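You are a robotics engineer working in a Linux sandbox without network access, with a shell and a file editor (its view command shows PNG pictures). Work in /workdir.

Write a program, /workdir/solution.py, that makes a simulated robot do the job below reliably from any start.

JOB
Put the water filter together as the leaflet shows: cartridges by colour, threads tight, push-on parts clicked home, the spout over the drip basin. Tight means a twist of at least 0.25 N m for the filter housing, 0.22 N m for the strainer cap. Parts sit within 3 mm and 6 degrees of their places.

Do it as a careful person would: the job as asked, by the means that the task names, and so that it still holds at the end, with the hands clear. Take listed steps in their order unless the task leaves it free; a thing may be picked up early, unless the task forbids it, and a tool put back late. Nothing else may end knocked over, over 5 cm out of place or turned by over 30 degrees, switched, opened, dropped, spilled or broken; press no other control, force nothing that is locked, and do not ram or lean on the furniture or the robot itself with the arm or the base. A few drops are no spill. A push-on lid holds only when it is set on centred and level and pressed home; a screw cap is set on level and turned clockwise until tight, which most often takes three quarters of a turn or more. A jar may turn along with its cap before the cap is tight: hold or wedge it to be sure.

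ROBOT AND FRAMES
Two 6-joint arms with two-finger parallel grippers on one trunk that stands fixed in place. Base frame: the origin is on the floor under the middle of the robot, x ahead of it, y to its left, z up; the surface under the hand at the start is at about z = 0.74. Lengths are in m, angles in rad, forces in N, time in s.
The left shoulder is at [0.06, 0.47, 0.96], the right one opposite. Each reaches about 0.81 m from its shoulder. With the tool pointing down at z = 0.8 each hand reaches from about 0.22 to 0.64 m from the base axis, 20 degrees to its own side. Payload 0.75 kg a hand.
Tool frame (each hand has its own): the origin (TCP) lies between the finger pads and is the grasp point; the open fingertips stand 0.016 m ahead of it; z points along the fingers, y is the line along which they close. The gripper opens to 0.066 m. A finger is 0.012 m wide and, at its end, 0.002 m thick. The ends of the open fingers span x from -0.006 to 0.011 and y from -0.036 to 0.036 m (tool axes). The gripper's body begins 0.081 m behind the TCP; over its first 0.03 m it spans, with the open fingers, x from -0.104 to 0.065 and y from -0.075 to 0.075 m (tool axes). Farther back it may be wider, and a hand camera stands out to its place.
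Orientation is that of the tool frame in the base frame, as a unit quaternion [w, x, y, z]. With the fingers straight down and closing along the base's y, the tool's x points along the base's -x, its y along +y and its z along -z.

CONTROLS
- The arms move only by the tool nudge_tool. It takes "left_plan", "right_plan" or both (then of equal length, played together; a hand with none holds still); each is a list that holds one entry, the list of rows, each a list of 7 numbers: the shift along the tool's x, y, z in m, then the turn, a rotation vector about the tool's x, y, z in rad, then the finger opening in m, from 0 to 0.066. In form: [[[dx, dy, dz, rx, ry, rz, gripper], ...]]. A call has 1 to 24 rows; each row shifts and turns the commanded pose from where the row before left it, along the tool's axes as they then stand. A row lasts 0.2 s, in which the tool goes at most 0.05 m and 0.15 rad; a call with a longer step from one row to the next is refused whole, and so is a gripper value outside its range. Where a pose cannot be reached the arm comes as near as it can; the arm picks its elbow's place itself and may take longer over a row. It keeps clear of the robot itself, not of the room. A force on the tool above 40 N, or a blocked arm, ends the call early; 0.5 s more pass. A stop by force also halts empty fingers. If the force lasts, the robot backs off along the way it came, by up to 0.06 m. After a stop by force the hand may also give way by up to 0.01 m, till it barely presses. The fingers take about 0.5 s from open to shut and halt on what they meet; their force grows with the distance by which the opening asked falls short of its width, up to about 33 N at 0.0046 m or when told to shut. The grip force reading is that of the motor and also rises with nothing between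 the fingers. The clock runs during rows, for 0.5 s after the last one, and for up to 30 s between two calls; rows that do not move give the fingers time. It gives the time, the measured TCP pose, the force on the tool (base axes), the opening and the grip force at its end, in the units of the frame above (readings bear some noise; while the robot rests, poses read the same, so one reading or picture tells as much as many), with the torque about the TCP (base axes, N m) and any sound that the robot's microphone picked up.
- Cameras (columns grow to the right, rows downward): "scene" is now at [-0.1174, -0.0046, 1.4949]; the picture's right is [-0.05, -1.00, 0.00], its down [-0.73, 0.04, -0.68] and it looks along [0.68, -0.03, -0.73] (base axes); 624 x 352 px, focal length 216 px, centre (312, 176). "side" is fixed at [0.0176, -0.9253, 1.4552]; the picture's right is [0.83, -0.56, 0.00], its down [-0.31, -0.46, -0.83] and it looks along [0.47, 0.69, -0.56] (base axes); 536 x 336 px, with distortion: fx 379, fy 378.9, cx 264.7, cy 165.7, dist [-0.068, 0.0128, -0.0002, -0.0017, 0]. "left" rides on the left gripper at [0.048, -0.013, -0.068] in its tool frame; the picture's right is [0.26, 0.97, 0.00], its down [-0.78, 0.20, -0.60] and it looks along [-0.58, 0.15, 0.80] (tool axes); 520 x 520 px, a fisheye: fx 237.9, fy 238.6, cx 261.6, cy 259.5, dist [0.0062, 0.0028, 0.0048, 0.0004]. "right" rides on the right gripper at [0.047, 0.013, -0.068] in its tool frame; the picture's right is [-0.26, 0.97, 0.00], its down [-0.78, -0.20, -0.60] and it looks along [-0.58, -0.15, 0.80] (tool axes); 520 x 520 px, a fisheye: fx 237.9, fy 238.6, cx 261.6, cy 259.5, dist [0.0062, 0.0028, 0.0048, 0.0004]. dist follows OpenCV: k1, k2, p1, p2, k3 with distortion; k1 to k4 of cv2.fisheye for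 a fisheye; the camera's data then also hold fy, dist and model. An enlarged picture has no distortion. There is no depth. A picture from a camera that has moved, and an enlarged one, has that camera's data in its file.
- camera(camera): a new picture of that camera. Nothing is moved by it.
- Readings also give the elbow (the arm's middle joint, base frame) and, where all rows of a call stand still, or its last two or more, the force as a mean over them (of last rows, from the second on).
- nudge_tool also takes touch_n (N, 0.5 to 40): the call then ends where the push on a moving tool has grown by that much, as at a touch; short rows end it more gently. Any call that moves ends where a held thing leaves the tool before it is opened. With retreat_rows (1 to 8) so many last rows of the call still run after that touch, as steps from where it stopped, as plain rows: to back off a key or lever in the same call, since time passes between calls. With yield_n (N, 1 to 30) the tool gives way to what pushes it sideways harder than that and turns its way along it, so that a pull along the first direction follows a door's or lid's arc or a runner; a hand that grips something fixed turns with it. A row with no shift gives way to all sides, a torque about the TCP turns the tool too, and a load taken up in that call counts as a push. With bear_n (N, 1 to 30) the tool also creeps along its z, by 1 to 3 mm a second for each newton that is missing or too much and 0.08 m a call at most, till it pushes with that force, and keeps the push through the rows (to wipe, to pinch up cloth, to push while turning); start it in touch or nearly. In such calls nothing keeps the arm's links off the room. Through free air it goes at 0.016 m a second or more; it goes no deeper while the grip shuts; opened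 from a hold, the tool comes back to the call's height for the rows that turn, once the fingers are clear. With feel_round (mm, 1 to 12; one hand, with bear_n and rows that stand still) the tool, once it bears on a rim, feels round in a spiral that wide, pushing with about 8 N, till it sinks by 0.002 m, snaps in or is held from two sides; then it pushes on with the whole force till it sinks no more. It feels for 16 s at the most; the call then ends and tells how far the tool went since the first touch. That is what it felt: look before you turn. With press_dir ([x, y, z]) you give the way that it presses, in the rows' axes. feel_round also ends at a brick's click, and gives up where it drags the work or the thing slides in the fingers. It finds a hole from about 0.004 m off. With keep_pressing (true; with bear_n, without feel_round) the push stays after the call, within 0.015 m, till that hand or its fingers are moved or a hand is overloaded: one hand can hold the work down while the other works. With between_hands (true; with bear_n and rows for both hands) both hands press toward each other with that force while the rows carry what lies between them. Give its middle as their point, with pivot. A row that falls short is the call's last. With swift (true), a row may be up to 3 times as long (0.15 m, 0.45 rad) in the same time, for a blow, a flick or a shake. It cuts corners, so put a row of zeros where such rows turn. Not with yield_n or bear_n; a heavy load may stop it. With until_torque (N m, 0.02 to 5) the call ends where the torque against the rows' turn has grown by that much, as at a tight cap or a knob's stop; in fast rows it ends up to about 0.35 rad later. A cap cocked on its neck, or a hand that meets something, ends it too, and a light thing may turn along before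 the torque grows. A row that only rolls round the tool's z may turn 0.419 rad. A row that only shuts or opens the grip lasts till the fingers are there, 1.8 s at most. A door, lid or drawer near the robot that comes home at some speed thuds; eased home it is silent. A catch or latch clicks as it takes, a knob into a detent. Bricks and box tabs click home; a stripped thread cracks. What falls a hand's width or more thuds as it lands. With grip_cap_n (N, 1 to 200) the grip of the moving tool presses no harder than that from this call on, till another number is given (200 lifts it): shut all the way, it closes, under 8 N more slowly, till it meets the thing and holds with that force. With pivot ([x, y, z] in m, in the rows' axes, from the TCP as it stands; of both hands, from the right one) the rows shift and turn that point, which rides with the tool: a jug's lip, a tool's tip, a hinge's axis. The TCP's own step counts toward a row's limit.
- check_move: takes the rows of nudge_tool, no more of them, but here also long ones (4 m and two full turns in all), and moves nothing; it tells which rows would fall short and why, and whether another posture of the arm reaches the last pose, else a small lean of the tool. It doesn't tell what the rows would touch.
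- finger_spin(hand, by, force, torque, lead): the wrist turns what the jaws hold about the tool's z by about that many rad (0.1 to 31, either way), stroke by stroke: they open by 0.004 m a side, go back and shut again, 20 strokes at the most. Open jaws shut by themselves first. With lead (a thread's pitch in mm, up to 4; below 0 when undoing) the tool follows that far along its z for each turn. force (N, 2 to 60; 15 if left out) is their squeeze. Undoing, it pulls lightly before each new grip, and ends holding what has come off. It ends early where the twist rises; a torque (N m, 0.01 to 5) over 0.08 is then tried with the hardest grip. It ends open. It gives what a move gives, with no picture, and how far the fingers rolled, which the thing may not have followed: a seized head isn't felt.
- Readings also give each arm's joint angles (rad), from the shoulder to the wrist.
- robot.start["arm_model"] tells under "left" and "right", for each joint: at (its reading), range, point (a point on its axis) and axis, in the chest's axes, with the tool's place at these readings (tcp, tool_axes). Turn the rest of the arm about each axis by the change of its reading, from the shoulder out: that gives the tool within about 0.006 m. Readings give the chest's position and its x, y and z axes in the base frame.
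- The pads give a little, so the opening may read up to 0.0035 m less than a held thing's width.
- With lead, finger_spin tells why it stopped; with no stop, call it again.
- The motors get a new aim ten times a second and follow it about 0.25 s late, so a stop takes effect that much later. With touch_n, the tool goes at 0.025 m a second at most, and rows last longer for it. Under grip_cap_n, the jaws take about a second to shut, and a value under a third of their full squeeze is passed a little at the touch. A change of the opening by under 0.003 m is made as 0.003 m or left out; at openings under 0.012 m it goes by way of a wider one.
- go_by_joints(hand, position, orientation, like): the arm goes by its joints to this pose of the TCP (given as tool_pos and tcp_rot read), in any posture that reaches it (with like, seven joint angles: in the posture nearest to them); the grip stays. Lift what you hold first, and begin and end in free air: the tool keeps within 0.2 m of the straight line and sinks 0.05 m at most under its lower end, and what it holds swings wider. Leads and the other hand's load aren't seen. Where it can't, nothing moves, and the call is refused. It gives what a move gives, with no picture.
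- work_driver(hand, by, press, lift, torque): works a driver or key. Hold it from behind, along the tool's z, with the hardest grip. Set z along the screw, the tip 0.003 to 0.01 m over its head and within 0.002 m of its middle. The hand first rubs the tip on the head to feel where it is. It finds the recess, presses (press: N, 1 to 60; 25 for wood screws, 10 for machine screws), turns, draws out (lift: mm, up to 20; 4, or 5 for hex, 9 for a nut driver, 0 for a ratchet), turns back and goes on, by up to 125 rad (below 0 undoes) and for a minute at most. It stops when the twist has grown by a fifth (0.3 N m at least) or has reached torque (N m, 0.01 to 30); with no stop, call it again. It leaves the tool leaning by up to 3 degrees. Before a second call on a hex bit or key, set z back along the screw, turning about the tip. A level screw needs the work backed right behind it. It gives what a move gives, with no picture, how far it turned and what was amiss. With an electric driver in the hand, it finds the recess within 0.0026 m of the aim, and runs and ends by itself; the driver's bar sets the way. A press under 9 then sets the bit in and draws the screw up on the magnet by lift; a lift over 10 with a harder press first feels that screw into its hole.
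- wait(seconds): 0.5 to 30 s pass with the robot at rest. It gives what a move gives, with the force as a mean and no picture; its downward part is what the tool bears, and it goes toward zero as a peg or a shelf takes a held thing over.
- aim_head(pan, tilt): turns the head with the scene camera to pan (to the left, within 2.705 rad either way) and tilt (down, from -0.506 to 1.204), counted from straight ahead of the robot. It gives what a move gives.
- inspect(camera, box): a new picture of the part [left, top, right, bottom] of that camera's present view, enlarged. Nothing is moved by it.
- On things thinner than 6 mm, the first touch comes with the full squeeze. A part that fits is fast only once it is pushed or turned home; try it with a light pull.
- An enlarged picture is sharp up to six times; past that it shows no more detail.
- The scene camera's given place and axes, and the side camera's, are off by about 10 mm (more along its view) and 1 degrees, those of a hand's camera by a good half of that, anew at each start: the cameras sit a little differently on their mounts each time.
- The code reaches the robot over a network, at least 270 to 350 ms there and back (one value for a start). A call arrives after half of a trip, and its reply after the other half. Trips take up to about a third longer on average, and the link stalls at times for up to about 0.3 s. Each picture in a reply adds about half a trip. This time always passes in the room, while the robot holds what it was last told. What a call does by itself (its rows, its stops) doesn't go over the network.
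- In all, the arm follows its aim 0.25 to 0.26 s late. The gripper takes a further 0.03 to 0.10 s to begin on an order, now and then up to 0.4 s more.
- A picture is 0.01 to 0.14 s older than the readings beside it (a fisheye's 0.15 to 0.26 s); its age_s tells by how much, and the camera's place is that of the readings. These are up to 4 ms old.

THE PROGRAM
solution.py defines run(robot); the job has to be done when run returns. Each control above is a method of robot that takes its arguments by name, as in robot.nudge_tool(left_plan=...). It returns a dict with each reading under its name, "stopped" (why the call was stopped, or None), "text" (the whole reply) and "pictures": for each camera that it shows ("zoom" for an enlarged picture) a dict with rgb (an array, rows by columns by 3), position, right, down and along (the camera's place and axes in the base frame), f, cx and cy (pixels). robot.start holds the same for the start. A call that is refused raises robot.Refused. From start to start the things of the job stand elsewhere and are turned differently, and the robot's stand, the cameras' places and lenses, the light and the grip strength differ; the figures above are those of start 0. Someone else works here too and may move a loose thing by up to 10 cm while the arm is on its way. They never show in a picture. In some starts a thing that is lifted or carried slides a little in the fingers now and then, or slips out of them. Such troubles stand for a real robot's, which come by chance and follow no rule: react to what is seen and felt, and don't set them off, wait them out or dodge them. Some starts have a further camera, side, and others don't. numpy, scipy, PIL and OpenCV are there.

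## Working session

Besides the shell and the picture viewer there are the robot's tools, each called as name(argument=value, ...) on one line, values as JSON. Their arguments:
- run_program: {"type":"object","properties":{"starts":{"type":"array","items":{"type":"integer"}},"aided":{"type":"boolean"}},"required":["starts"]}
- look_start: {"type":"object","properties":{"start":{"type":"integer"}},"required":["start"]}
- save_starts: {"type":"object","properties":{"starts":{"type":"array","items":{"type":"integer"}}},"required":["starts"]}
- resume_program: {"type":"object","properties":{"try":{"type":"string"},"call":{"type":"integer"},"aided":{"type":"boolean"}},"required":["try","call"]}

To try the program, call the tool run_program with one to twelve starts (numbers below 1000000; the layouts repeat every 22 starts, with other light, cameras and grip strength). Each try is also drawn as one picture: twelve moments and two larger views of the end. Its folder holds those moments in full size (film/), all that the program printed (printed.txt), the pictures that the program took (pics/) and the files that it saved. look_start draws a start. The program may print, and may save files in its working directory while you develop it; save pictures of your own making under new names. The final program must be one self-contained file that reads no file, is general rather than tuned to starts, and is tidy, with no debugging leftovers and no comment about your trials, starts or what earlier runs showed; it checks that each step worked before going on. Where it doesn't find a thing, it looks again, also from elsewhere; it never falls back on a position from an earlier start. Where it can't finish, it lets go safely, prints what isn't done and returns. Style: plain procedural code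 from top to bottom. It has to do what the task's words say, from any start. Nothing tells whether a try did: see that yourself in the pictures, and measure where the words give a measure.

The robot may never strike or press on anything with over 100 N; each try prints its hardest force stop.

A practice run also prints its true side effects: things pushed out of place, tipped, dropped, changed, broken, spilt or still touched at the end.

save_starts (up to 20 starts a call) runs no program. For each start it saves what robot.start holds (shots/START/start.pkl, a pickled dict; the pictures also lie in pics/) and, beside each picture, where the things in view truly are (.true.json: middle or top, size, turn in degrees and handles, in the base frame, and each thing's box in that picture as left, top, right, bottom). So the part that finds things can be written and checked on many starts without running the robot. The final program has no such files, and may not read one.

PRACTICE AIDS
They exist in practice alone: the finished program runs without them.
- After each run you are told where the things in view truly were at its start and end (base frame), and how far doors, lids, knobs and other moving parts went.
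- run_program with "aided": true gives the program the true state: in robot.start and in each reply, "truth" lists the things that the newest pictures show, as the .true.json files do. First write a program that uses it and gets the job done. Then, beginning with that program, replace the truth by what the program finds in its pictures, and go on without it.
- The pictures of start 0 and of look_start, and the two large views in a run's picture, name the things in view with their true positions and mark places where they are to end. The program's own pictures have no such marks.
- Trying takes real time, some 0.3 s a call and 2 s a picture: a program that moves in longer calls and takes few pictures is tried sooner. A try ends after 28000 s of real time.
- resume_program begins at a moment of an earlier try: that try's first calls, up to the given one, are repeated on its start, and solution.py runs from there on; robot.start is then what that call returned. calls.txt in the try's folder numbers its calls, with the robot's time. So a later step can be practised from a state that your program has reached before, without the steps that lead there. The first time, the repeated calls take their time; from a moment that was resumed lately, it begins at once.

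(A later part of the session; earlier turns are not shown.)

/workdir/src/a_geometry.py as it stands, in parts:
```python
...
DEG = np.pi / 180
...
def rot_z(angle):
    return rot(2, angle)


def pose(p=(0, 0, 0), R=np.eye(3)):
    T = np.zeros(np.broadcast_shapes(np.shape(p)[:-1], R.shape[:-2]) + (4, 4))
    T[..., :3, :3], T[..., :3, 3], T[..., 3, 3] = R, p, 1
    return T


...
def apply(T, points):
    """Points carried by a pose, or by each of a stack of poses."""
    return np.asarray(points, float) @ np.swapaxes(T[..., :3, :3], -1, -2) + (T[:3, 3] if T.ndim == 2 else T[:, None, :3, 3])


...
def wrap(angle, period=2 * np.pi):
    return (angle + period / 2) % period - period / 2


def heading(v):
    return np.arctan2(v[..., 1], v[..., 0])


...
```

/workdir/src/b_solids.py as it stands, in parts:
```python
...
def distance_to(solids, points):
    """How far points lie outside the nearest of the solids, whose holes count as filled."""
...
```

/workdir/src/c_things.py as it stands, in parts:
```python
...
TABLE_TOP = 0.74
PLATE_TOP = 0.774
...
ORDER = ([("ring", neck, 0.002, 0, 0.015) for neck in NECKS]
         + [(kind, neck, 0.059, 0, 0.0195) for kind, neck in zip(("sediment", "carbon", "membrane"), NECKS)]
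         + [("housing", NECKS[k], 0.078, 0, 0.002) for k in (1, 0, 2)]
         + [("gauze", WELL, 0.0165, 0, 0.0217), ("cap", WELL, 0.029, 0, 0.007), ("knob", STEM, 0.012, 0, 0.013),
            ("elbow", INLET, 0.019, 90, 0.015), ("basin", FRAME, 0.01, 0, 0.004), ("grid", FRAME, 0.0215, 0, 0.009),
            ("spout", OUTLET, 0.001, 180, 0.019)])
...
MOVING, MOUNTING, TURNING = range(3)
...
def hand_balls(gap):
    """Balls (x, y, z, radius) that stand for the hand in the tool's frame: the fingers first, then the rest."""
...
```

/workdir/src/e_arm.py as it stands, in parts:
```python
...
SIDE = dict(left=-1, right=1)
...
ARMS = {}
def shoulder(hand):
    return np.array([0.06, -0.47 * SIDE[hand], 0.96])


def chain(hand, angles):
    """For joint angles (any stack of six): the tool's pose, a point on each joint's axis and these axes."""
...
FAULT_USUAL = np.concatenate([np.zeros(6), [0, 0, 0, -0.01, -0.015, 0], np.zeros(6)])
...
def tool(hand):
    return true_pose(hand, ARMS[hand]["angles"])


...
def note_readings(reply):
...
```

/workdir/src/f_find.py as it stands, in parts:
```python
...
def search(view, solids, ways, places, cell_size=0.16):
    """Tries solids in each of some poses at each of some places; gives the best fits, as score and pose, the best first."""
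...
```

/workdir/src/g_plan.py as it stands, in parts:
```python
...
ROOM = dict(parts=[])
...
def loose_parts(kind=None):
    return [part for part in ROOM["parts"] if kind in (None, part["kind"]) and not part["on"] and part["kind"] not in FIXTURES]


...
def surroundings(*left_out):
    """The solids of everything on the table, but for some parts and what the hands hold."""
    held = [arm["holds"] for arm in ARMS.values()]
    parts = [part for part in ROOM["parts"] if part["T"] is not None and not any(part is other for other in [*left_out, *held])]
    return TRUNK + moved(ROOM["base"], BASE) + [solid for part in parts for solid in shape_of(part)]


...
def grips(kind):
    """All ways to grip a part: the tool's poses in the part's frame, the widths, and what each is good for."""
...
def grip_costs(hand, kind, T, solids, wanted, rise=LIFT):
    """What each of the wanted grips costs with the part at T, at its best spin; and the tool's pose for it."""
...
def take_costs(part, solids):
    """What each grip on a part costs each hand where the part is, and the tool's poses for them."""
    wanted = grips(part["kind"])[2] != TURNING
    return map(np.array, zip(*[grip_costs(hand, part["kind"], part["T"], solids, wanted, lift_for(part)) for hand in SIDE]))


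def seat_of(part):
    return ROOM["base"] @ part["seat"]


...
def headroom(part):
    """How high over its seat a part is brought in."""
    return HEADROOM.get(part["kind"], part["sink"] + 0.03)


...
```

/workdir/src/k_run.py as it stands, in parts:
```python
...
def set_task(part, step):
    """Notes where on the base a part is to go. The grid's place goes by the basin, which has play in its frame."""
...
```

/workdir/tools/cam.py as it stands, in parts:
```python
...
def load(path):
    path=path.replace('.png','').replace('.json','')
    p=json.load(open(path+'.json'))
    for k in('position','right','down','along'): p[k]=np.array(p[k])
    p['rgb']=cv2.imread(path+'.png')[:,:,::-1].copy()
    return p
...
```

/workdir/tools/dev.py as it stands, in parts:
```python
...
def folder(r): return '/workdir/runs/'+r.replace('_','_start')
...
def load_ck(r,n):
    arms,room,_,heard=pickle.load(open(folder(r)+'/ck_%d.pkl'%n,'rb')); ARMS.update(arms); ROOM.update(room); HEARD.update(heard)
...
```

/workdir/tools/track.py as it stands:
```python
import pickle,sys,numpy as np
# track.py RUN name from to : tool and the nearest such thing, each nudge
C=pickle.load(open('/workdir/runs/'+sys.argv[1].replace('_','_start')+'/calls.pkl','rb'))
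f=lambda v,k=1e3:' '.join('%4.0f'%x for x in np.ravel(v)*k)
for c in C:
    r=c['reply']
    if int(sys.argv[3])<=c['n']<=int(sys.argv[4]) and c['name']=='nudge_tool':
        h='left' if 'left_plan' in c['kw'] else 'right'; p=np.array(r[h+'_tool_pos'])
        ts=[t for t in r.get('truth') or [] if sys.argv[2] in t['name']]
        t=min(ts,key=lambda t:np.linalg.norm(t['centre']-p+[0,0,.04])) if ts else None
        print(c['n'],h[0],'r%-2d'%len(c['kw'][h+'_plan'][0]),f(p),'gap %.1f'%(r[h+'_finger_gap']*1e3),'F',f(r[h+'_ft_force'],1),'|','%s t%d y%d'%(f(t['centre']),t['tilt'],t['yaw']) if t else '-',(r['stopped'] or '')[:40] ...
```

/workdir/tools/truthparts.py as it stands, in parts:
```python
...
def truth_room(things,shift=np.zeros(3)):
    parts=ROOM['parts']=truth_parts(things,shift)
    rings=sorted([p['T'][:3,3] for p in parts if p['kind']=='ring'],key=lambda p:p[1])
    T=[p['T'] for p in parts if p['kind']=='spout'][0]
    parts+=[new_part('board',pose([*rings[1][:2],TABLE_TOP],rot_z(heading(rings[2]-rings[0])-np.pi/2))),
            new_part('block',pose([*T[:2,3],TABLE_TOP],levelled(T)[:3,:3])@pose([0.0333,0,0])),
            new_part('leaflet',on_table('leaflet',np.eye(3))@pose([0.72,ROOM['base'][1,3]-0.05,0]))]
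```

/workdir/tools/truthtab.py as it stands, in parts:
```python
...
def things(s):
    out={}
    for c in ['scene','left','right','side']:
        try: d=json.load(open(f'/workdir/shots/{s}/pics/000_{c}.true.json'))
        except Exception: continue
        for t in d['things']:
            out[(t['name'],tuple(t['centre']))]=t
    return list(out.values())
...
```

View /workdir/view/a.png

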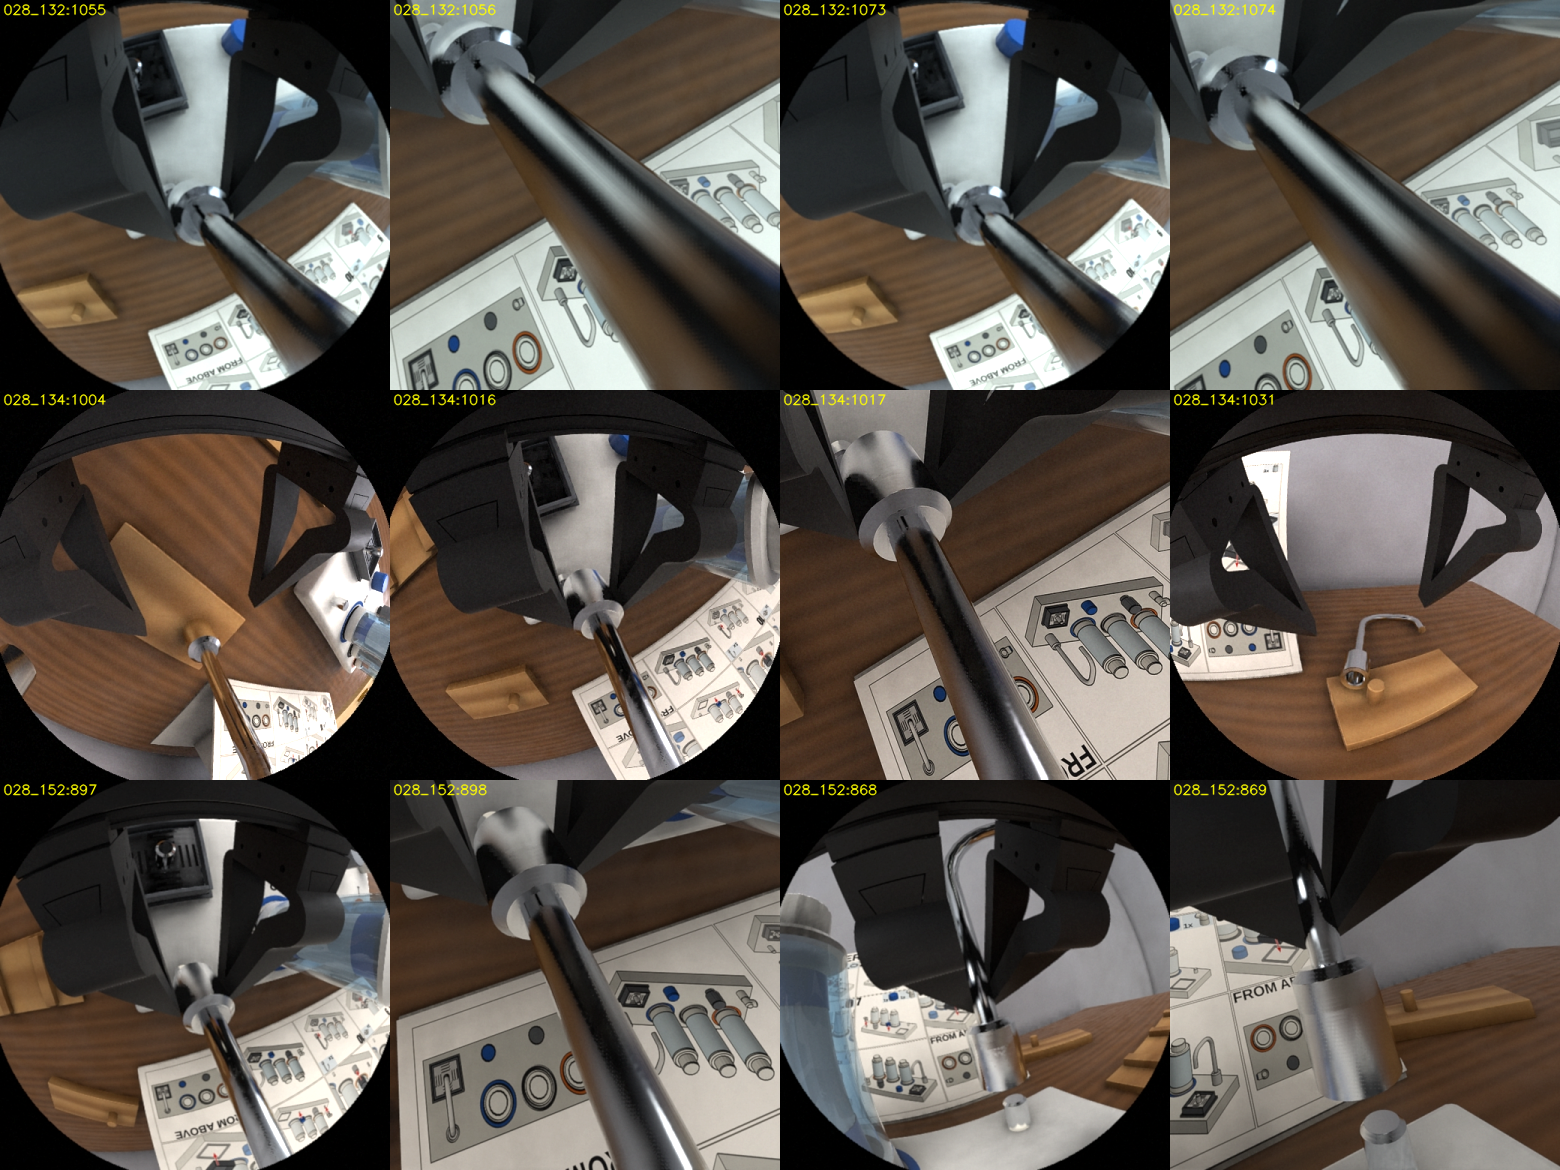

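```bash
cd /workdir; cat tools/plantest.py; cat tools/ed.py; sed -n 1,200p tools/dev.py
```

```text
exec(open('/workdir/tools/dev.py').read()); exec(open('/workdir/tools/truthparts.py').read())
sys.path.insert(0,'tools'); from truthtab import things
import time
for h in SIDE: ARMS[h]=dict(faults=FAULT_USUAL,holds=None)
bases=pickle.load(open('/workdir/view/bases.pkl','rb'))
d=lambda hand,T:'%d/%d'%(np.arccos(-T[2,2])/DEG,wrap(heading(T[:3,2])-heading(T[:3,3]-shoulder(hand)))/DEG)+('' if T[2,0]<0.01 else '^')
def survey(robot): pass
def take(robot,hand,part,at,width):
    print('   shift',part['kind'],np.round(part['T'][:2,3],2),hand,d(hand,at),end=''); ARMS[hand]['part']=part; return True
def put_down(robot,hand,place):
    print(' to',np.round(place[:3,3],2)); ARMS[hand]['part']['T']=place
def draw(robot,part):
    t0=time.time(); p=plan_drawing(part,surroundings(part)); print('   draw',part['kind'],np.round(part['T'][:2,3],2),'NONE' if p is None else (p[0],d(p[0],p[1]),p[2],np.round(p[3][:2],3)),'%.0fs'%(time.time()-t0))
    if p is not None: part['T']=shifted(part['T'],p[3]*(1 if p[2] else 0.5))
    return p is not None
for s in map(int,sys.argv[2:]):
    ROOM['base']=pose([*bases[s][:2,3],PLATE_TOP],bases[s][:3,:3]); truth_room(things(s)); print('--- layout',s,np.round(ROOM['base'][:2,3],2),len(ROOM['parts']),flush=True)
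    for i,job in enumerate(ORDER):
        if not loose_parts(job[0]): print('missing',job[0]); continue
        t0=time.time()
        if i in (3,6): clear_the_way(None,ORDER[i:])
        part=easiest_part(None,job); line=job[0].ljust(9)+'%.2f,%.2f'%tuple(part['T'][:2,3]); worst=0
        for k in range(9):
            plan=plan_grip(part)
            if plan is None:
                if k<8 and free_up(None,part): continue
                line+=' NO PLAN'; worst=99; break
            hand,T,w,place,_=plan; c1=tool_costs(hand,T[None],w,surroundings(part),LIFT)[0]
            ARMS[hand].update(holds=part,grip=inv(T)@part['T'],width=w); rise=headroom(part) if place is None else LIFT
            goal=best_pose(hand,seatings(part) if place is None else [(place,0)],rise); T2=goal@inv(ARMS[hand]['grip']); c2=tool_costs(hand,T2[None],w,surroundings(),rise)[0]; ARMS[hand]['holds']=None
            line+=' | %s w%d %s (%.1f) > %s (%.1f)'%(hand[0],w*1e3,d(hand,T),c1,d(hand,T2),c2)+('' if place is None else ' @%.2f,%.2f'%tuple(place[:2,3])); worst=max(worst,c1,c2)
            part['T']=goal
            if place is None: break
        if worst==99: part['T']=seat_of(part)
        while len(spins(job[0]))==1 and abs(turn_left(part))>0.04:
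            p=widest_swing(part,turn_left(part)); line+=' swivel %d:'%(turn_left(part)/DEG)+('NONE' if p is None else '%d %s'%(len(p[2])-1,d(p[0],ROOM['base']@p[2][0])))
            if p is None: worst=99; break
            part['T']=ROOM['base']@p[2][-1]@inv(ROOM['base']@p[2][0])@part['T']
        part['T']=seat_of(part); part['on']=True
        if job[0] in THREADS:
            p=widest_swing(part,-144*DEG); line+=' swing '+('NONE' if p is None else '%s %d %s'%(p[0][0],8*(len(p[2])-1),d(p[0],ROOM['base']@p[2][0]))); worst=max(worst,99*(p is None or len(p[2])<6))
        if job[0] in CLICKED:
            p=pressing_pose(part); line+=' press '+('NONE' if p is None else p[0][0]+' '+d(p[0],ROOM['base']@p[1])); worst=max(worst,99*(p is None))
        if worst>float(sys.argv[1]) or job[0] in os.environ.get('SHOW',''): print(line,' %.0fs'%(time.time()-t0),flush=True)
import glob
def _find(a):
    hits=[p for p in sorted(glob.glob('/workdir/src/*.py')) if a in open(p).read()]
    assert len(hits)==1,(hits,a); return hits[0]
def sub(a,b,p=None):
    p=p or _find(a); s=open(p).read(); assert s.count(a)==1,(s.count(a),p,a); open(p,'w').write(s.replace(a,b))
def between(a,b,new,p=None):
    p=p or _find(a); s=open(p).read(); i=s.index(a); j=s.index(b,i+1) if b else len(s); open(p,'w').write(s[:i]+new+s[j:])
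def redef(name,new):
    """replaces the def called name"""
    import re
    p=_find('def %s('%name); s=open(p).read(); i=s.index('def %s('%name); m=re.search(r'\n\n\n(?=\S)',s[i:]); j=i+m.start() if m else len(s.rstrip())
    open(p,'w').write(s[:i]+new.strip('\n')+s[j:])
import glob,pickle,sys,os,json
_src=''.join(open(f).read()+'\n' for f in sorted(glob.glob('/workdir/src/*.py')))
exec(compile(_src,'built','exec'),globals())
np.set_printoptions(precision=4,suppress=True,linewidth=200)
def load_pic(path):
    path=path.replace('.png','').replace('.json','')
    p=json.load(open(path+'.json'))
    for k in('position','right','down','along'): p[k]=np.array(p[k])
    p['rgb']=cv2.imread(path+'.png')[:,:,::-1].copy()
    return p
def overlay(view,solids,others=(),scale=2,gain=1.3,crop=False,img=None,col=(0,255,0)):
    im=cv2.resize(np.uint8(np.clip(view['image']*gain,0,255)),None,fx=scale,fy=scale,interpolation=cv2.INTER_CUBIC) if img is None else img
    e=visible_edges(view,solids,list(others))
    for p,s in zip(e['pixels'],e['step']):
        q=(p+0.5)*scale-0.5
        cv2.circle(im,(int(round(q[0]*16)),int(round(q[1]*16))),12,col if not np.isnan(s[0]) else (255,0,255),-1,cv2.LINE_AA,4)
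    if crop and len(e['pixels']):
        lo=np.maximum((e['pixels'].min(0)-15)*scale,0).astype(int); hi=((e['pixels'].max(0)+15)*scale).astype(int)
        im=im[lo[1]:hi[1],lo[0]:hi[0]]
    return im
def sheet(ims,out,cols=3,size=None):
    if size: ims=[cv2.resize(i,None,fx=size/max(i.shape[:2]),fy=size/max(i.shape[:2]),interpolation=cv2.INTER_AREA) for i in ims]
    h=max(i.shape[0] for i in ims); w=max(i.shape[1] for i in ims); rows=(len(ims)+cols-1)//cols
    W=np.zeros((h*rows,w*cols,3),np.uint8)
    for k,i in enumerate(ims): W[(k//cols)*h:(k//cols)*h+i.shape[0],(k%cols)*w:(k%cols)*w+i.shape[1]]=i
    cv2.imwrite(out,W[:,:,::-1])
def folder(r): return '/workdir/runs/'+r.replace('_','_start')
_FC={}
def load_fits(r):
    if r not in _FC:
        _FC.clear(); _FC[r]=[]; f=open(folder(r)+'/fits.pkl','rb')
        while True:
            try: _FC[r].append(pickle.load(f))
            except Exception: break
    return _FC[r]
def load_fit(r,k):
    F=dict(load_fits(r)[k]); F['views']=[dict(make_view(load_pic(pic_of(r,v['tag'].split('_')[0]))),**v) for v in F['views']]; return F
def load_ck(r,n):
    arms,room,_,heard=pickle.load(open(folder(r)+'/ck_%d.pkl'%n,'rb')); ARMS.update(arms); ROOM.update(room); HEARD.update(heard)
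sys.path.insert(0,'/workdir/tools'); from picmap import pic_of
def survey_view(r,first):
    """the mosaic of a survey whose first tile is this call; needs ROOM['scene_error']"""
    return classify(mosaic([scene_view(load_pic(pic_of(r,first+k))) for k in range(6)]))
```

```bash
cd /workdir; cat > tools/spoutplan.py <<'E'
exec(open('/workdir/tools/dev.py').read()); exec(open('/workdir/tools/truthparts.py').read())
sys.path.insert(0,'tools'); from truthtab import things
for h in SIDE: ARMS[h]=dict(faults=FAULT_USUAL,holds=None)
bases=pickle.load(open('/workdir/view/bases.pkl','rb'))
d=lambda hand,T:'%d/%d'%(np.arccos(-T[2,2])/DEG,wrap(heading(T[:3,2])-heading(T[:3,3]-shoulder(hand)))/DEG)+('' if T[2,0]<0.01 else '^')
def room(s):
    ROOM['base']=pose([*bases[s][:2,3],PLATE_TOP],bases[s][:3,:3]); truth_room(things(s))
    for job in ORDER[:-1]:
        if loose_parts(job[0]):
            part=set_task(loose_parts(job[0])[0],job); part.update(T=seat_of(part),on=True)
    return set_task(loose_parts('spout')[0],ORDER[-1])
if __name__=='__main__':
  for s in map(int,sys.argv[1:]):
    part=room(s); solids=surroundings(part); tools,widths,uses=grips('spout')
    here,at=take_costs(part,solids); line='%2d b%.2f,%.2f s%.2f,%.2f y%4d:'%(s,*ROOM['base'][:2,3],*part['T'][:2,3],heading(part['T'][:3,0])/DEG)
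    for yaw in (-30,0,30,60,90,120,150,180):
        c,T=grip_costs('right','spout',seat_of(part)@pose(R=rot_z(yaw*DEG)),solids,(uses==MOUNTING)&(widths<0.02),headroom(part))
        k=np.argmin(c+here[1]); line+=' |%s'%('-' if np.isinf(c[k]+here[1,k]) else '%.0f+%.0f %s>%s'%(here[1,k],c[k],d('right',at[1,k]),d('right',T[k])))
    print(line,flush=True)
E
python3 tools/spoutplan.py $(seq 0 21)
```

```text
 0 b0.56,-0.02 s0.67,-0.36 y -92: |- |- |- |6+6 61/19>59/-31 |6+6 59/-20>59/-41 |1+1 36/-28>37/-21 |1+1 37/-18>37/19 |1+1 36/-38>37/29
 1 b0.57,-0.02 s0.72,-0.35 y-105: |- |- |- |- |2+3 45/-21>45/-27 |1+1 36/-40>37/-17 |1+1 37/-30>37/22 |1+1 37/-30>37/52
 2 b0.55,-0.08 s0.70,-0.36 y -92: |- |- |- |6+7 61/20>59/-22 |5+4 45/-8>45/-22 |1+3 36/-27>37/-12 |1+1 37/-17>37/27 |1+1 37/-17>37/57
 3 b0.57,0.04 s0.68,-0.29 y -81: |- |- |- |5+5 61/24>59/-32 |3+4 46/16>45/-12 |1+1 36/-22>37/-22 |1+1 37/-12>37/17 |1+1 36/-33>37/27
 4 b0.54,0.03 s0.78,-0.29 y-114: |- |- |- |5+6 61/-16>59/-36 |10+9 77/12>75/24 |3+4 53/-16>52/24 |3+3 53/-16>52/54 |-
 5 b0.56,0.09 s0.68,-0.25 y -90: |- |- |- |8+5 61/12>59/-36 |3+3 45/-16>45/-36 |1+1 37/-25>37/-16 |1+1 37/-25>37/13 |1+1 36/-35>37/34
 6 b0.55,0.04 s0.68,-0.24 y -92: |- |- |- |9+5 61/9>59/-33 |2+3 45/-18>45/-33 |1+1 36/-38>37/-23 |1+1 37/-27>37/16 |1+1 37/-27>37/46
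 7 b0.55,0.05 s0.69,-0.28 y-102: |- |- |- |11+6 61/-6>59/-44 |2+3 45/-25>45/-34 |1+1 37/-34>37/-14 |1+1 37/-34>37/15 |1+1 37/-34>37/45
 8 b0.55,0.02 s0.67,-0.32 y -85: |- |- |- |6+6 61/21>59/-31 |6+6 59/-18>59/-41 |1+1 36/-26>37/-21 |1+1 35/-57>37/-21 |1+1 36/-36>37/28
 9 b0.54,0.01 s0.69,-0.32 y-100: |- |- |- |9+6 61/8>59/-31 |2+3 45/-19>45/-31 |1+1 36/-39>37/-21 |1+1 37/-28>37/18 |1+1 36/-39>37/38
10 b0.55,-0.06 s0.67,-0.40 y-103: |- |- |- |8+7 61/11>59/-20 |4+4 45/-16>45/-20 |1+3 36/-35>37/-10 |1+1 37/-25>37/29 |1+1 35/-56>37/29
11 b0.57,0.04 s0.69,-0.20 y -96: |- |- |- |- |2+2 45/-16>45/-21 |3+1 37/-35>37/-11 |1+2 45/-26>45/28 |1+2 45/-26>45/58
12 b0.57,0.02 s0.77,-0.27 y-112: |- |- |- |6+6 61/-16>59/-40 |6+9 61/-16>59/-10 |4+5 53/-16>52/19 |4+3 53/-16>52/49 |-
13 b0.53,-0.02 s0.66,-0.23 y -94: |- |- |- |- |2+3 45/-22>45/-25 |1+2 36/-42>37/-15 |1+1 37/-31>37/24 |1+1 37/-31>37/54
14 b0.54,0.10 s0.67,-0.23 y -90: |- |- |- |9+5 61/10>59/-41 |2+3 45/-17>45/-41 |1+1 37/-27>37/-21 |1+1 37/-27>37/8 |1+1 36/-37>37/28
15 b0.58,0.05 s0.67,-0.27 y -88: |- |- |- |7+5 61/15>59/-32 |4+3 45/-13>45/-32 |1+1 36/-32>37/-22 |1+1 37/-22>37/17 |1+1 36/-42>37/27
16 b0.57,-0.08 s0.75,-0.34 y -81: |- |- |- |4+7 61/30>59/-22 |3+4 45/1>45/-22 |2+2 46/21>45/27 |2+2 46/21>45/57 |2+2 45/11>45/77
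17 b0.55,0.03 s0.71,-0.32 y-102: |- |- |- |10+6 61/6>59/-28 |2+3 45/-21>45/-28 |1+1 36/-40>37/-18 |1+1 37/-30>37/21 |1+1 37/-30>37/51
18 b0.56,0.03 s0.76,-0.30 y-117: |- |- |- |5+6 61/-19>59/-38 |3+5 53/-29>52/-18 |2+2 46/-18>45/21 |2+2 46/-18>45/51 |3+3 53/-29>52/71
19 b0.57,0.03 s0.68,-0.28 y -76: |- |- |- |5+5 61/27>59/-34 |3+4 46/18>45/-14 |1+1 36/-20>37/-24 |1+1 37/-9>37/15 |1+1 36/-30>37/25
20 b0.57,0.04 s0.78,-0.29 y-117: |- |- |- |5+6 61/-19>59/-42 |3+7 53/-19>52/-12 |3+5 53/-19>52/17 |3+3 53/-19>52/47 |-
21 b0.58,0.03 s0.69,-0.32 y-107: |- |- |- |10+6 61/-8>59/-41 |2+3 45/-26>45/-31 |1+1 37/-35>37/-11 |1+1 37/-35>37/19 |1+1 37/-35>37/49
```

```bash
cd /workdir; cat > /tmp/q.py <<'E'
exec(open('/workdir/tools/dev.py').read())
load_ck('028_132',1041)
C={c['n']:c for c in pickle.load(open(folder('028_132')+'/calls.pkl','rb'))}
for n in (1065,1066,1067,1068,1078,1079,1080,1084,1085):
    r=C[n]['reply']
    if 'right_tool_pos' not in r: continue
    note_readings(r); T=tool('right'); F=np.array(r['right_ft_force']); M=np.array(r['right_torque'])
    print(n,C[n]['name'],np.round(T[:3,3],3),'F',F,'M',M,'lever',np.round(np.cross(F,M)/(F@F),3), 'elbow',r['right_elbow'], (r.get('stopped') or '')[:200])
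print(np.round(T,2)); print(ROOM['base'][:3,3])
b=hand_balls(0.025); P=apply(T,b[:,:3]); S=surroundings(loose_parts('spout')[0])
g=np.minimum(distance_to(S,P),P[:,2]-TABLE_TOP)-b[:,3]
for k in np.argsort(g)[:8]: print(np.round(b[k],3),np.round(P[k],3),round(g[k],3))
print(chain('right',ARMS['right']['angles'])[1], ARMS['right']['angles'])
E
python3 /tmp/q.py
```

```text
1066 nudge_tool [ 0.564 -0.182  0.832] F [-19.3  -9.2  18.9] M [ 1.89 -0.31  1.6 ] lever [-0.011  0.082  0.029] elbow [0.244, -0.313, 1.148] 
1067 nudge_tool [ 0.569 -0.18   0.834] F [-5.4 -2.5  3.7] M [ 1.09 -0.57  1.44] lever [-0.03   0.241  0.118] elbow [0.2451, -0.3131, 1.146] stopped in row 6 (right hand): the force on the tool passed its limit at 40 N (the readings are from after the stop); the commanded pose is now the measured one
1068 go_by_joints [ 0.568 -0.18   0.833] F [-7.3 -4.4  2.3] M [ 1.09 -0.65  1.33] lever [-0.056  0.157  0.122] elbow [0.2451, -0.3131, 1.146] 
1078 nudge_tool [ 0.564 -0.187  0.832] F [-10.4  -5.5  16.5] M [1.59 0.07 0.96] lever [-0.016  0.088  0.02 ] elbow [0.244, -0.3141, 1.1479] 
1079 nudge_tool [ 0.565 -0.185  0.832] F [-6.6 -4.   2.8] M [ 1.   -0.52  1.04] lever [-0.04   0.143  0.11 ] elbow [0.2449, -0.313, 1.1469] stopped in row 7 (right hand): the force on the tool passed its limit at 40 N (the readings are from after the stop); the commanded pose is now the measured one
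1080 go_by_joints [ 0.565 -0.185  0.832] F [-1.8 -0.2  0.9] M [ 0.53 -0.33  0.76] lever [0.035 0.451 0.171] elbow [0.244, -0.3129, 1.1472] 
1084 nudge_tool [ 0.563 -0.184  0.832] F [-10.7  -6.8  11.5] M [ 1.13 -0.12  0.75] lever [-0.013  0.072  0.031] elbow [0.2442, -0.3151, 1.1479] 
1085 nudge_tool [ 0.565 -0.182  0.832] F [-6.4 -3.1  2.9] M [ 1.08 -0.71  1.29] lever [-0.033  0.193  0.134] elbow [0.245, -0.3131, 1.1471] stopped in row 8 (right hand): the force on the tool passed its limit at 40 N (the readings are from after the stop); the commanded pose is now the measured one
[[ 0.59 -0.2   0.78  0.57]
 [-0.18 -0.98 -0.12 -0.18]
 [ 0.79 -0.07 -0.61  0.83]
 [ 0.    0.    0.    1.  ]]
[ 0.5503 -0.013   0.774 ]
[ 0.01  -0.062 -0.09   0.016] [ 0.514 -0.113  0.899] -0.0
[-0.01  -0.062 -0.09   0.016] [ 0.502 -0.109  0.883] 0.005
[ 0.015 -0.028 -0.064  0.015] [ 0.53  -0.151  0.885] 0.012
[-0.009 -0.027 -0.046  0.014] [ 0.53  -0.149  0.855] 0.013
[ 0.015 -0.027 -0.046  0.014] [ 0.544 -0.154  0.874] 0.013
[-0.009 -0.028 -0.064  0.015] [ 0.516 -0.146  0.866] 0.016
[-0.008 -0.022 -0.031  0.01 ] [ 0.541 -0.155  0.846] 0.019
[ 0.01  -0.03  -0.09   0.016] [ 0.507 -0.144  0.897] 0.02
[[ 0.06   -0.47    0.96  ]
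 [ 0.06   -0.47    0.96  ]
 [ 0.2447 -0.3133  1.1468]
 [ 0.4203 -0.1644  0.9545]
 [ 0.4203 -0.1644  0.9545]
 [ 0.4203 -0.1644  0.9545]] [ 0.7034  0.7178  1.5489 -1.3379  0.6404 -1.0863]
```

```bash
cd /workdir; cat tools/showfit.py; for a in "028_start134 1069" "028_start134 1089" "028_start134 1041" "028_start132 1158" "028_start132 1161"; do set -- $a; echo "== $a"; grep "call $2 \|call $(($2-1)) " runs/$1/fitlog.txt | cut -c1-130 | tail -12; done
```

```text
exec(open('/workdir/tools/dev.py').read())
# showfit.py size cols run_start:k[:viewindex][c] ...   (c = crop)
ims=[]
for a in sys.argv[3:]:
    crop=a.endswith('c'); a=a.rstrip('c').split(':')
    F=load_fit(a[0],int(a[1])); v=F['views'][int(a[2]) if len(a)>2 else -1]
    S=int(sys.argv[1]); sol=moved(F['result'][0],F['solids']); sc=S/520
    if crop:
        e=visible_edges(v,sol,F['others'])['pixels']
        if len(e): sc=min(4,S/(np.ptp(e,axis=0).max()+30))
    im=overlay(v,sol,F['others'],scale=sc,crop=crop)[::-1,::-1].copy()
    cv2.putText(im,'%s:%s %.2f'%(a[0],a[1],F['result'][1]),(3,14),0,0.45,(255,255,0),1,cv2.LINE_AA); ims.append(im)
sheet(ims,'/workdir/view/a.png',int(sys.argv[2]))
== 028_start134 1069
fit 774 call 1068 find_part/verify: 14 solids share 0.53 n 194 move [ 4.  -5.3 -1.2] [-0.6 -1.3 -0.4]
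fit 775 call 1069 locate/fit_part: 14 solids share 0.57 n 307 move [ 0.2 -0.1  0.3] [-1.1 -0.4 -0.1]
== 028_start134 1089
fit 776 call 1089 find_part/verify: 14 solids share 0.21 n 3 move [ 1.2 -0.1  1.5] [ 0.2  0.5 -0. ]
fit 777 call 1089 find_part/verify: 14 solids share 0.00 n 0 move [0. 0. 0.] [0. 0. 0.]
fit 778 call 1089 find_part/verify: 14 solids share 0.27 n 67 move [ 1.2 -1.3 -1.3] [-0.8  3.   0.6]
fit 779 call 1089 spot/verify: 14 solids share 0.31 n 11 move [-0.2 -0.4  0.3] [0.2 1.9 0.5]
fit 780 call 1089 spot/verify: 14 solids share 0.68 n 101 move [ 1.1 -0.6 -1.4] [ 1.2 -5.6 -0.8]
fit 781 call 1089 spot/verify: 14 solids share 0.24 n 11 move [-0.1 -0.4  0.4] [0.3 2.7 1.1]
fit 782 call 1089 spot/verify: 14 solids share 0.15 n 4 move [0.4 0.  0.6] [-0.  -0.2 -0.2]
fit 783 call 1089 spot/verify: 14 solids share 0.29 n 5 move [ 0.1 -0.2  0.6] [0.  0.1 0.5]
fit 784 call 1089 spot/verify: 14 solids share 0.28 n 9 move [-0.6 -0.8  0.2] [ 0.6  1.8 -1.1]
fit 785 call 1089 spot/verify: 14 solids share 0.16 n 14 move [-0.1 -0.2 -0.1] [0.2 1.9 0.2]
fit 786 call 1089 spot/verify: 14 solids share 0.00 n 0 move [0. 0. 0.] [0. 0. 0.]
== 028_start134 1041
fit 740 call 1040 find_part/verify: 14 solids share 0.15 n 178 move [-0.7  1.3 -0.7] [-0.2 -1.9 -0.1]
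fit 741 call 1040 find_part/verify: 14 solids share 0.15 n 263 move [-0.1  6.9 -0.6] [-0.4  0.3 -5.3]
fit 742 call 1040 find_part/verify: 14 solids share 0.49 n 89 move [-3.   1.2  0.7] [ 0.4 -0.7 -1.1]
fit 743 call 1041 locate/fit_part: 14 solids share 0.49 n 272 move [-0.5  0.1  0.5] [ 0.8 -0.8 -0.2]
== 028_start132 1158
fit 1393 call 1157 find_part/verify: 14 solids share 0.06 n 236 move [-5.1 -2.5 -3.4] [ 0.8 -0.3 -3.1]
fit 1394 call 1157 find_part/verify: 14 solids share 0.12 n 232 move [1.3 3.1 2.7] [ 1.5  1.  -3.8]
fit 1395 call 1157 find_part/verify: 14 solids share 0.11 n 251 move [-0.4  3.2  2.3] [-0.6  0.  -2.7]
fit 1396 call 1157 spot/verify: 14 solids share 0.45 n 36 move [ 0.1 -0.5 -0.2] [-0.6  0.7 -1.1]
fit 1397 call 1157 spot/verify: 14 solids share 0.44 n 33 move [ 1.9 -1.6 -0.8] [-0.6  0.7  4.9]
fit 1398 call 1157 spot/verify: 14 solids share 0.28 n 53 move [ 2.6 -0.6  0.3] [ 0.3 -0.2  1.7]
fit 1399 call 1157 spot/verify: 14 solids share 0.36 n 28 move [-2.5  1.7 -1. ] [-0.5  0.6  1.3]
fit 1400 call 1157 spot/verify: 14 solids share 0.26 n 42 move [ 2.2 -0.5  1. ] [0.3 0.1 1.4]
fit 1401 call 1157 spot/verify: 14 solids share 0.19 n 90 move [ 4.7 -1.1  0. ] [-0.   0.3 -0. ]
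fit 1402 call 1157 spot/verify: 14 solids share 0.25 n 98 move [ 3.8 -2.8  1.2] [ 1.7 -2.1 -2.9]
fit 1403 call 1157 spot/verify: 14 solids share 0.29 n 89 move [ 5.3 -0.2  1.7] [ 0.9 -0.6  2.6]
fit 1404 call 1158 locate/fit_part: 14 solids share 0.42 n 70 move [0.3 0.8 0.2] [-0.2  0.3 -0.1]
== 028_start132 1161
fit 1406 call 1160 find_part/verify: 14 solids share 0.14 n 92 move [3.  1.3 1.2] [ 0.6 -0.6  2.1]
fit 1407 call 1160 spot/verify: 14 solids share 0.23 n 97 move [ 0.8  1.7 -3.3] [-0.2  0.1 -4.8]
fit 1408 call 1160 spot/verify: 14 solids share 0.16 n 79 move [0.7 2.2 0.2] [ 0.  -0.  -3.1]
fit 1409 call 1160 spot/verify: 14 solids share 0.48 n 141 move [-3.1 -1.  -2.4] [ 2.7 -2.   1.5]
fit 1410 call 1160 spot/verify: 14 solids share 0.14 n 110 move [ 1.2  1.8 -0.2] [ 0.5 -0.4 -3.8]
fit 1411 call 1160 spot/verify: 14 solids share 0.11 n 138 move [0.9 2.  0.2] [ 1.  -0.5 -4.4]
fit 1412 call 1160 spot/verify: 14 solids share 0.15 n 130 move [ 5.5 -8.6 -1.1] [-0.6  0.1  5.8]
fit 1413 call 1160 spot/verify: 14 solids share 0.17 n 147 move [0.3 2.3 0.6] [ 1.  -0.1 -6. ]
fit 1414 call 1160 spot/verify: 14 solids share 0.44 n 140 move [-7.4  1.2 -4.1] [ 2.4 -2.2  6.4]
fit 1415 call 1160 spot/verify: 14 solids share 0.38 n 145 move [-0.2  1.3 -4.7] [ 2.2 -1.6  0.8]
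fit 1416 call 1160 spot/verify: 14 solids share 0.21 n 21 move [-0.1  6.2  0.9] [ 0.3  0.1 -3.4]
fit 1417 call 1161 locate/fit_part: 14 solids share 0.55 n 258 move [ 1.1  0.9 -0.5] [ 2.8 -2.   1.1]
```

```bash
cd /workdir; python3 tools/showfit.py 390 4 028_134:774 028_134:775 028_134:742 028_134:743 028_134:780 028_134:778 028_132:1396 028_132:1404 028_132:1409 028_132:1417 && echo ok; python3 tools/track.py 028_134 "swan-neck spout" 1028 1091
```

```text
ok
1028 r r6   666 -400  820 gap 42.7 F   10   -0   -5 |  763 -407  759 t100 y163  
1029 r r24  654 -360  838 gap 65.6 F  -10   -2    1 |  763 -407  759 t100 y163  
1030 r r7   683 -343  859 gap 65.6 F   -6   -2    1 |  763 -407  759 t100 y163  
1033 r r6   678 -331  820 gap 65.6 F   -9   -2    2 |  763 -407  759 t100 y163  
1036 r r4   701 -342  817 gap 65.6 F  -13   -4    2 |  763 -407  759 t100 y163  
1039 r r5   696 -339  812 gap 65.6 F   13    4   -4 |  763 -407  759 t100 y163  
1042 r r3   702 -341  799 gap 42.7 F  -11   -3    4 |  763 -407  759 t100 y163  
1043 r r6   725 -344  778 gap 42.7 F  -12   -3    6 |  763 -407  759 t100 y162  
1044 r r4   726 -345  777 gap 42.7 F  -12   -2    8 |  763 -407  759 t100 y162  
1045 r r4   727 -345  777 gap 42.5 F  -10   -1   10 |  763 -407  759 t100 y162  
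1046 r r4   726 -345  777 gap 42.3 F    8    6   10 |  763 -407  759 t100 y162  
1047 r r2   726 -353  777 gap 23.0 F    3    2   12 |  764 -413  759 t100 y158  
1048 r r7   724 -357  809 gap 22.4 F    6    2   -6 |  758 -415  778 t114 y162  
1049 r r24  577 -160 1016 gap 22.4 F   14    8    2 |  630 -160  973 t132 y-134  
1050 r r24  342   22  897 gap 22.4 F    1    1    2 |  334   82  878 t109 y-39  
1051 r r5   332    6  802 gap 22.4 F    1    1    2 |  324   66  781 t111 y-40  
1053 r r5   336    1  789 gap 22.4 F    0    1    2 |  328   63  774 t106 y-40  
1055 r r6   326    8  791 gap 22.4 F   -2    0    2 |  321   73  786 t95 y-44  
1057 r r4   326    8  782 gap 22.4 F   -6   -5    3 |  321   73  777 t95 y-47  
1058 r r4   327    8  776 gap 22.4 F   -7   -6    3 |  321   72  771 t95 y-47  
1059 r r4   328    8  769 gap 22.4 F   -4   -4    4 |  322   73  764 t95 y-46  
1060 r r4   327    7  761 gap 22.4 F   -6   -5    4 |  322   72  756 t95 y-47  
1061 r r4   327    8  756 gap 22.3 F   -7   -6    5 |  322   73  751 t95 y-44  
1062 r r4   328    9  753 gap 22.3 F   -6   -7    9 |  323   74  750 t93 y-40  
1063 r r2   328    9  753 gap 22.3 F   -1   -2    0 |  324   74  750 t93 y-39  
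1064 r r2   329   10  754 gap 43.3 F   -5   -3    2 |  324   74  750 t93 y-45  
1065 r r6   362  -24  783 gap 43.3 F    6    5   -6 |  324   74  750 t93 y-45  
1066 r r24  316   14  813 gap 66.0 F   -2   -4    2 |  324   74  750 t93 y-45  
1067 r r16  286   47  802 gap 66.0 F   -2  -14    2 |  324   74  750 t93 y-45  
1070 r r3   300   38  792 gap 28.1 F    0    1    2 |  324   74  750 t93 y-45  
1071 r r6   315   27  764 gap 28.1 F    0    1    2 |  324   74  750 t93 y-45  
1072 r r2   315   26  762 gap 28.1 F    0   10    5 |  324   74  750 t93 y-45  
1073 r r2   315   26  762 gap 28.2 F   -1    1    2 |  324   74  750 t93 y-45  
1074 r r2   320   24  764 gap 28.1 F   -3  -10    2 |  324   74  750 t93 y-45  
1075 r r2   320   24  764 gap 23.5 F   -4  -11    2 |  324   76  750 t93 y-45  
1076 r r7   320   22  804 gap 23.5 F    4   14   -5 |  330   71  773 t112 y-48  
1077 r r24  408  -92  984 gap 0.0 F    0   -0   -0 |  458 -151  767 t96 y-114 stopped in row 24 (right hand): the held 
1079 r r2   408  -91  984 gap 65.8 F    4    6    2 |  458 -151  767 t96 y-114  
1080 r r22  270 -620 1100 gap 65.8 F    5   -2    2 |  458 -151  767 t96 y-114  
1088 r r17  351 -206 1019 gap 65.8 F   -4   -5   -3 |  458 -151  767 t96 y-114  
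1090 r r16  269 -620 1101 gap 65.8 F    4   -2    2 |  458 -151  767 t96 y-114  
```

View /workdir/view/a.png

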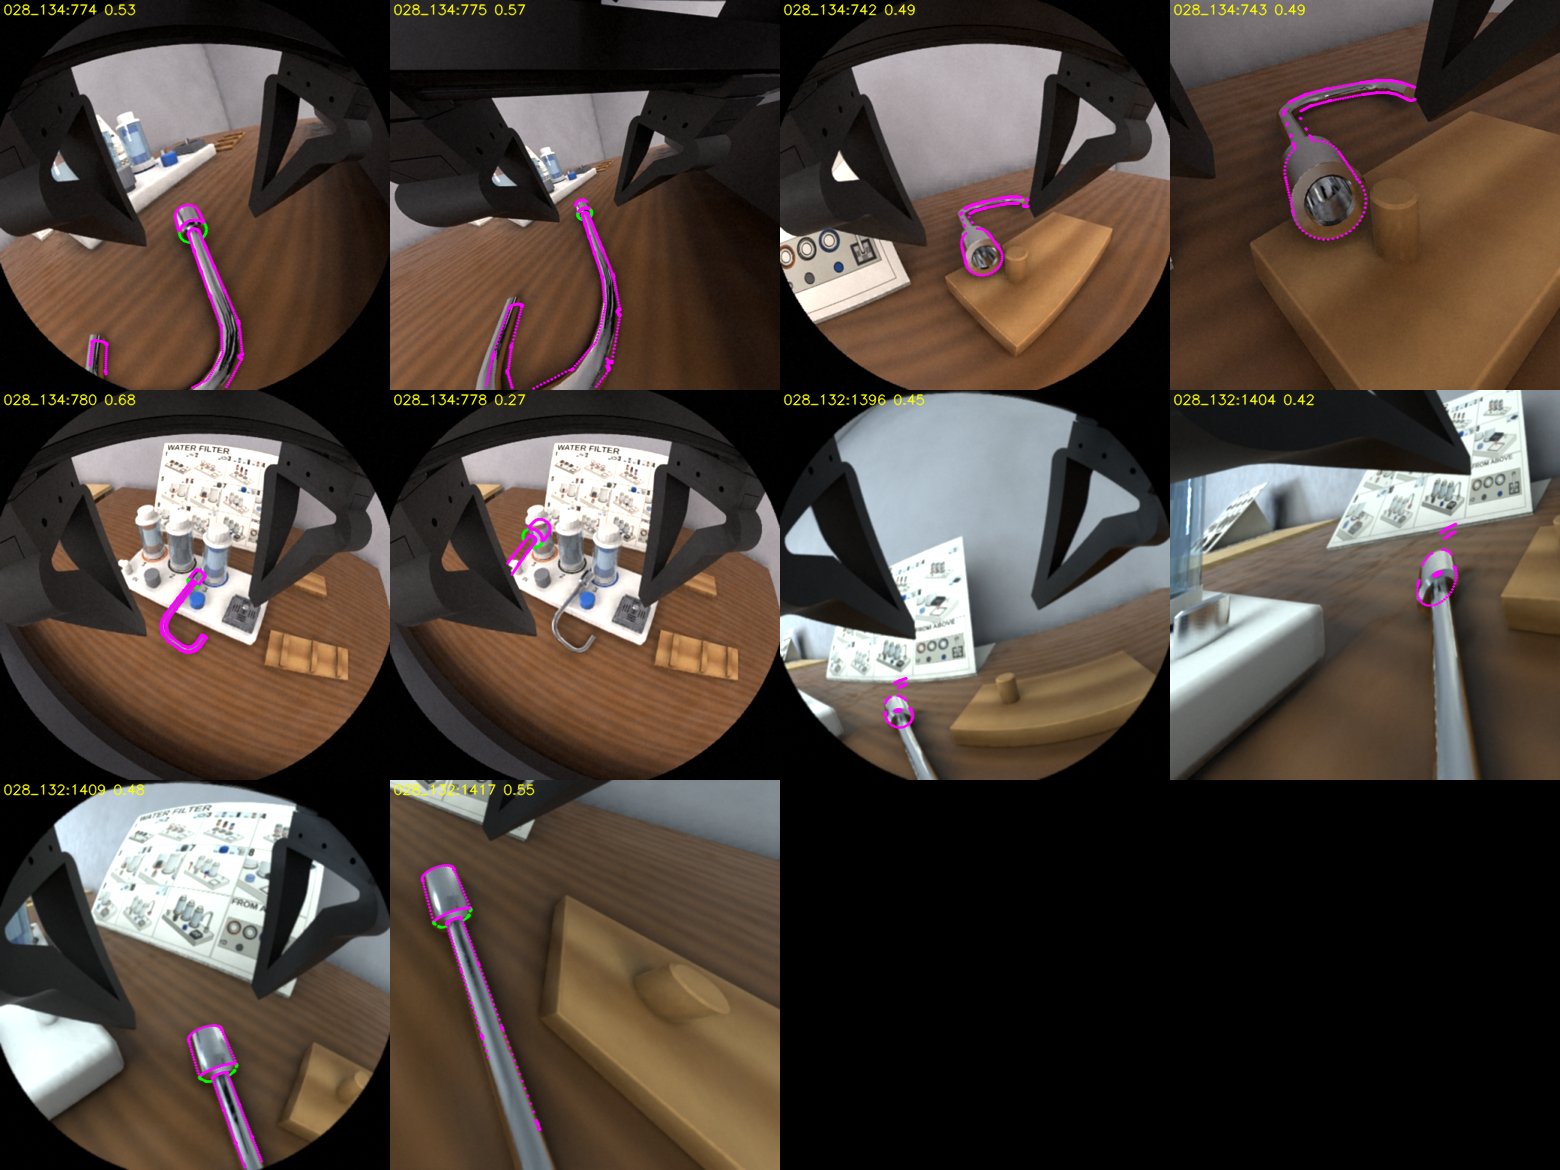

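```bash
cd /workdir; python3 - <<'E'
import glob,re,collections
gaps=collections.defaultdict(list); lost=[]; stops=[]
for d in sorted(glob.glob('runs/02[578]_start*')):
    kind=w=None; L=open(d+'/log.txt').read().splitlines()
    for i,l in enumerate(L):
        m=re.search(r'plan_grip (\w+) .* w(\d+) ',l)
        if m: kind,w=m.groups()
        m=re.search(r'take (True|False) gap ([\d.]+)',l)
        if m and float(m[2])<65: gaps[kind,w,m[1]].append(round(float(m[2])))
        if 'LOST' in l and '149' not in d: lost.append((d[-3:],kind))
        if 'passed its limit' in l:
            nxt=next((x for x in L[i:] if x.startswith('[')),''); stops.append((d[-3:],kind,nxt.split()[2]))
for k,v in gaps.items(): print(k,sorted(v))
print(lost); print(collections.Counter(stops))
E
```

```text
('ring', '58', 'True') [27, 27, 27, 27, 27, 27, 27, 27, 27, 27, 27, 27, 27, 27, 27, 27, 27, 27, 27, 27, 27, 27, 27, 27, 27, 27, 27, 27, 27, 27, 27, 27, 27, 27, 27, 27, 27, 27, 27, 27, 27, 27, 27, 27, 27, 27, 27, 27, 28, 28, 28, 28, 28, 28, 28, 28, 28, 28, 28, 28, 28, 28, 28, 28, 28, 28, 28, 28, 28, 28, 28, 28, 28, 28, 28, 28, 28, 28, 28, 28, 28, 29, 29, 29, 46]
('spout', '10', 'True') [22, 24]
('elbow', '19', 'True') [20, 20, 20, 21]
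[('110', 'ring'), ('116', 'ring'), ('124', 'ring'), ('140', 'ring'), ('140', 'ring'), ('145', 'ring'), ('147', 'ring'), ('147', 'grid'), ('134', 'spout'), ('146', 'ring'), ('153', 'ring'), ('153', 'carbon')]
Counter({('132', 'spout', 'lower'): 7, ('134', 'elbow', 'locate'): 1, ('152', 'spout', 'lower'): 1})
```

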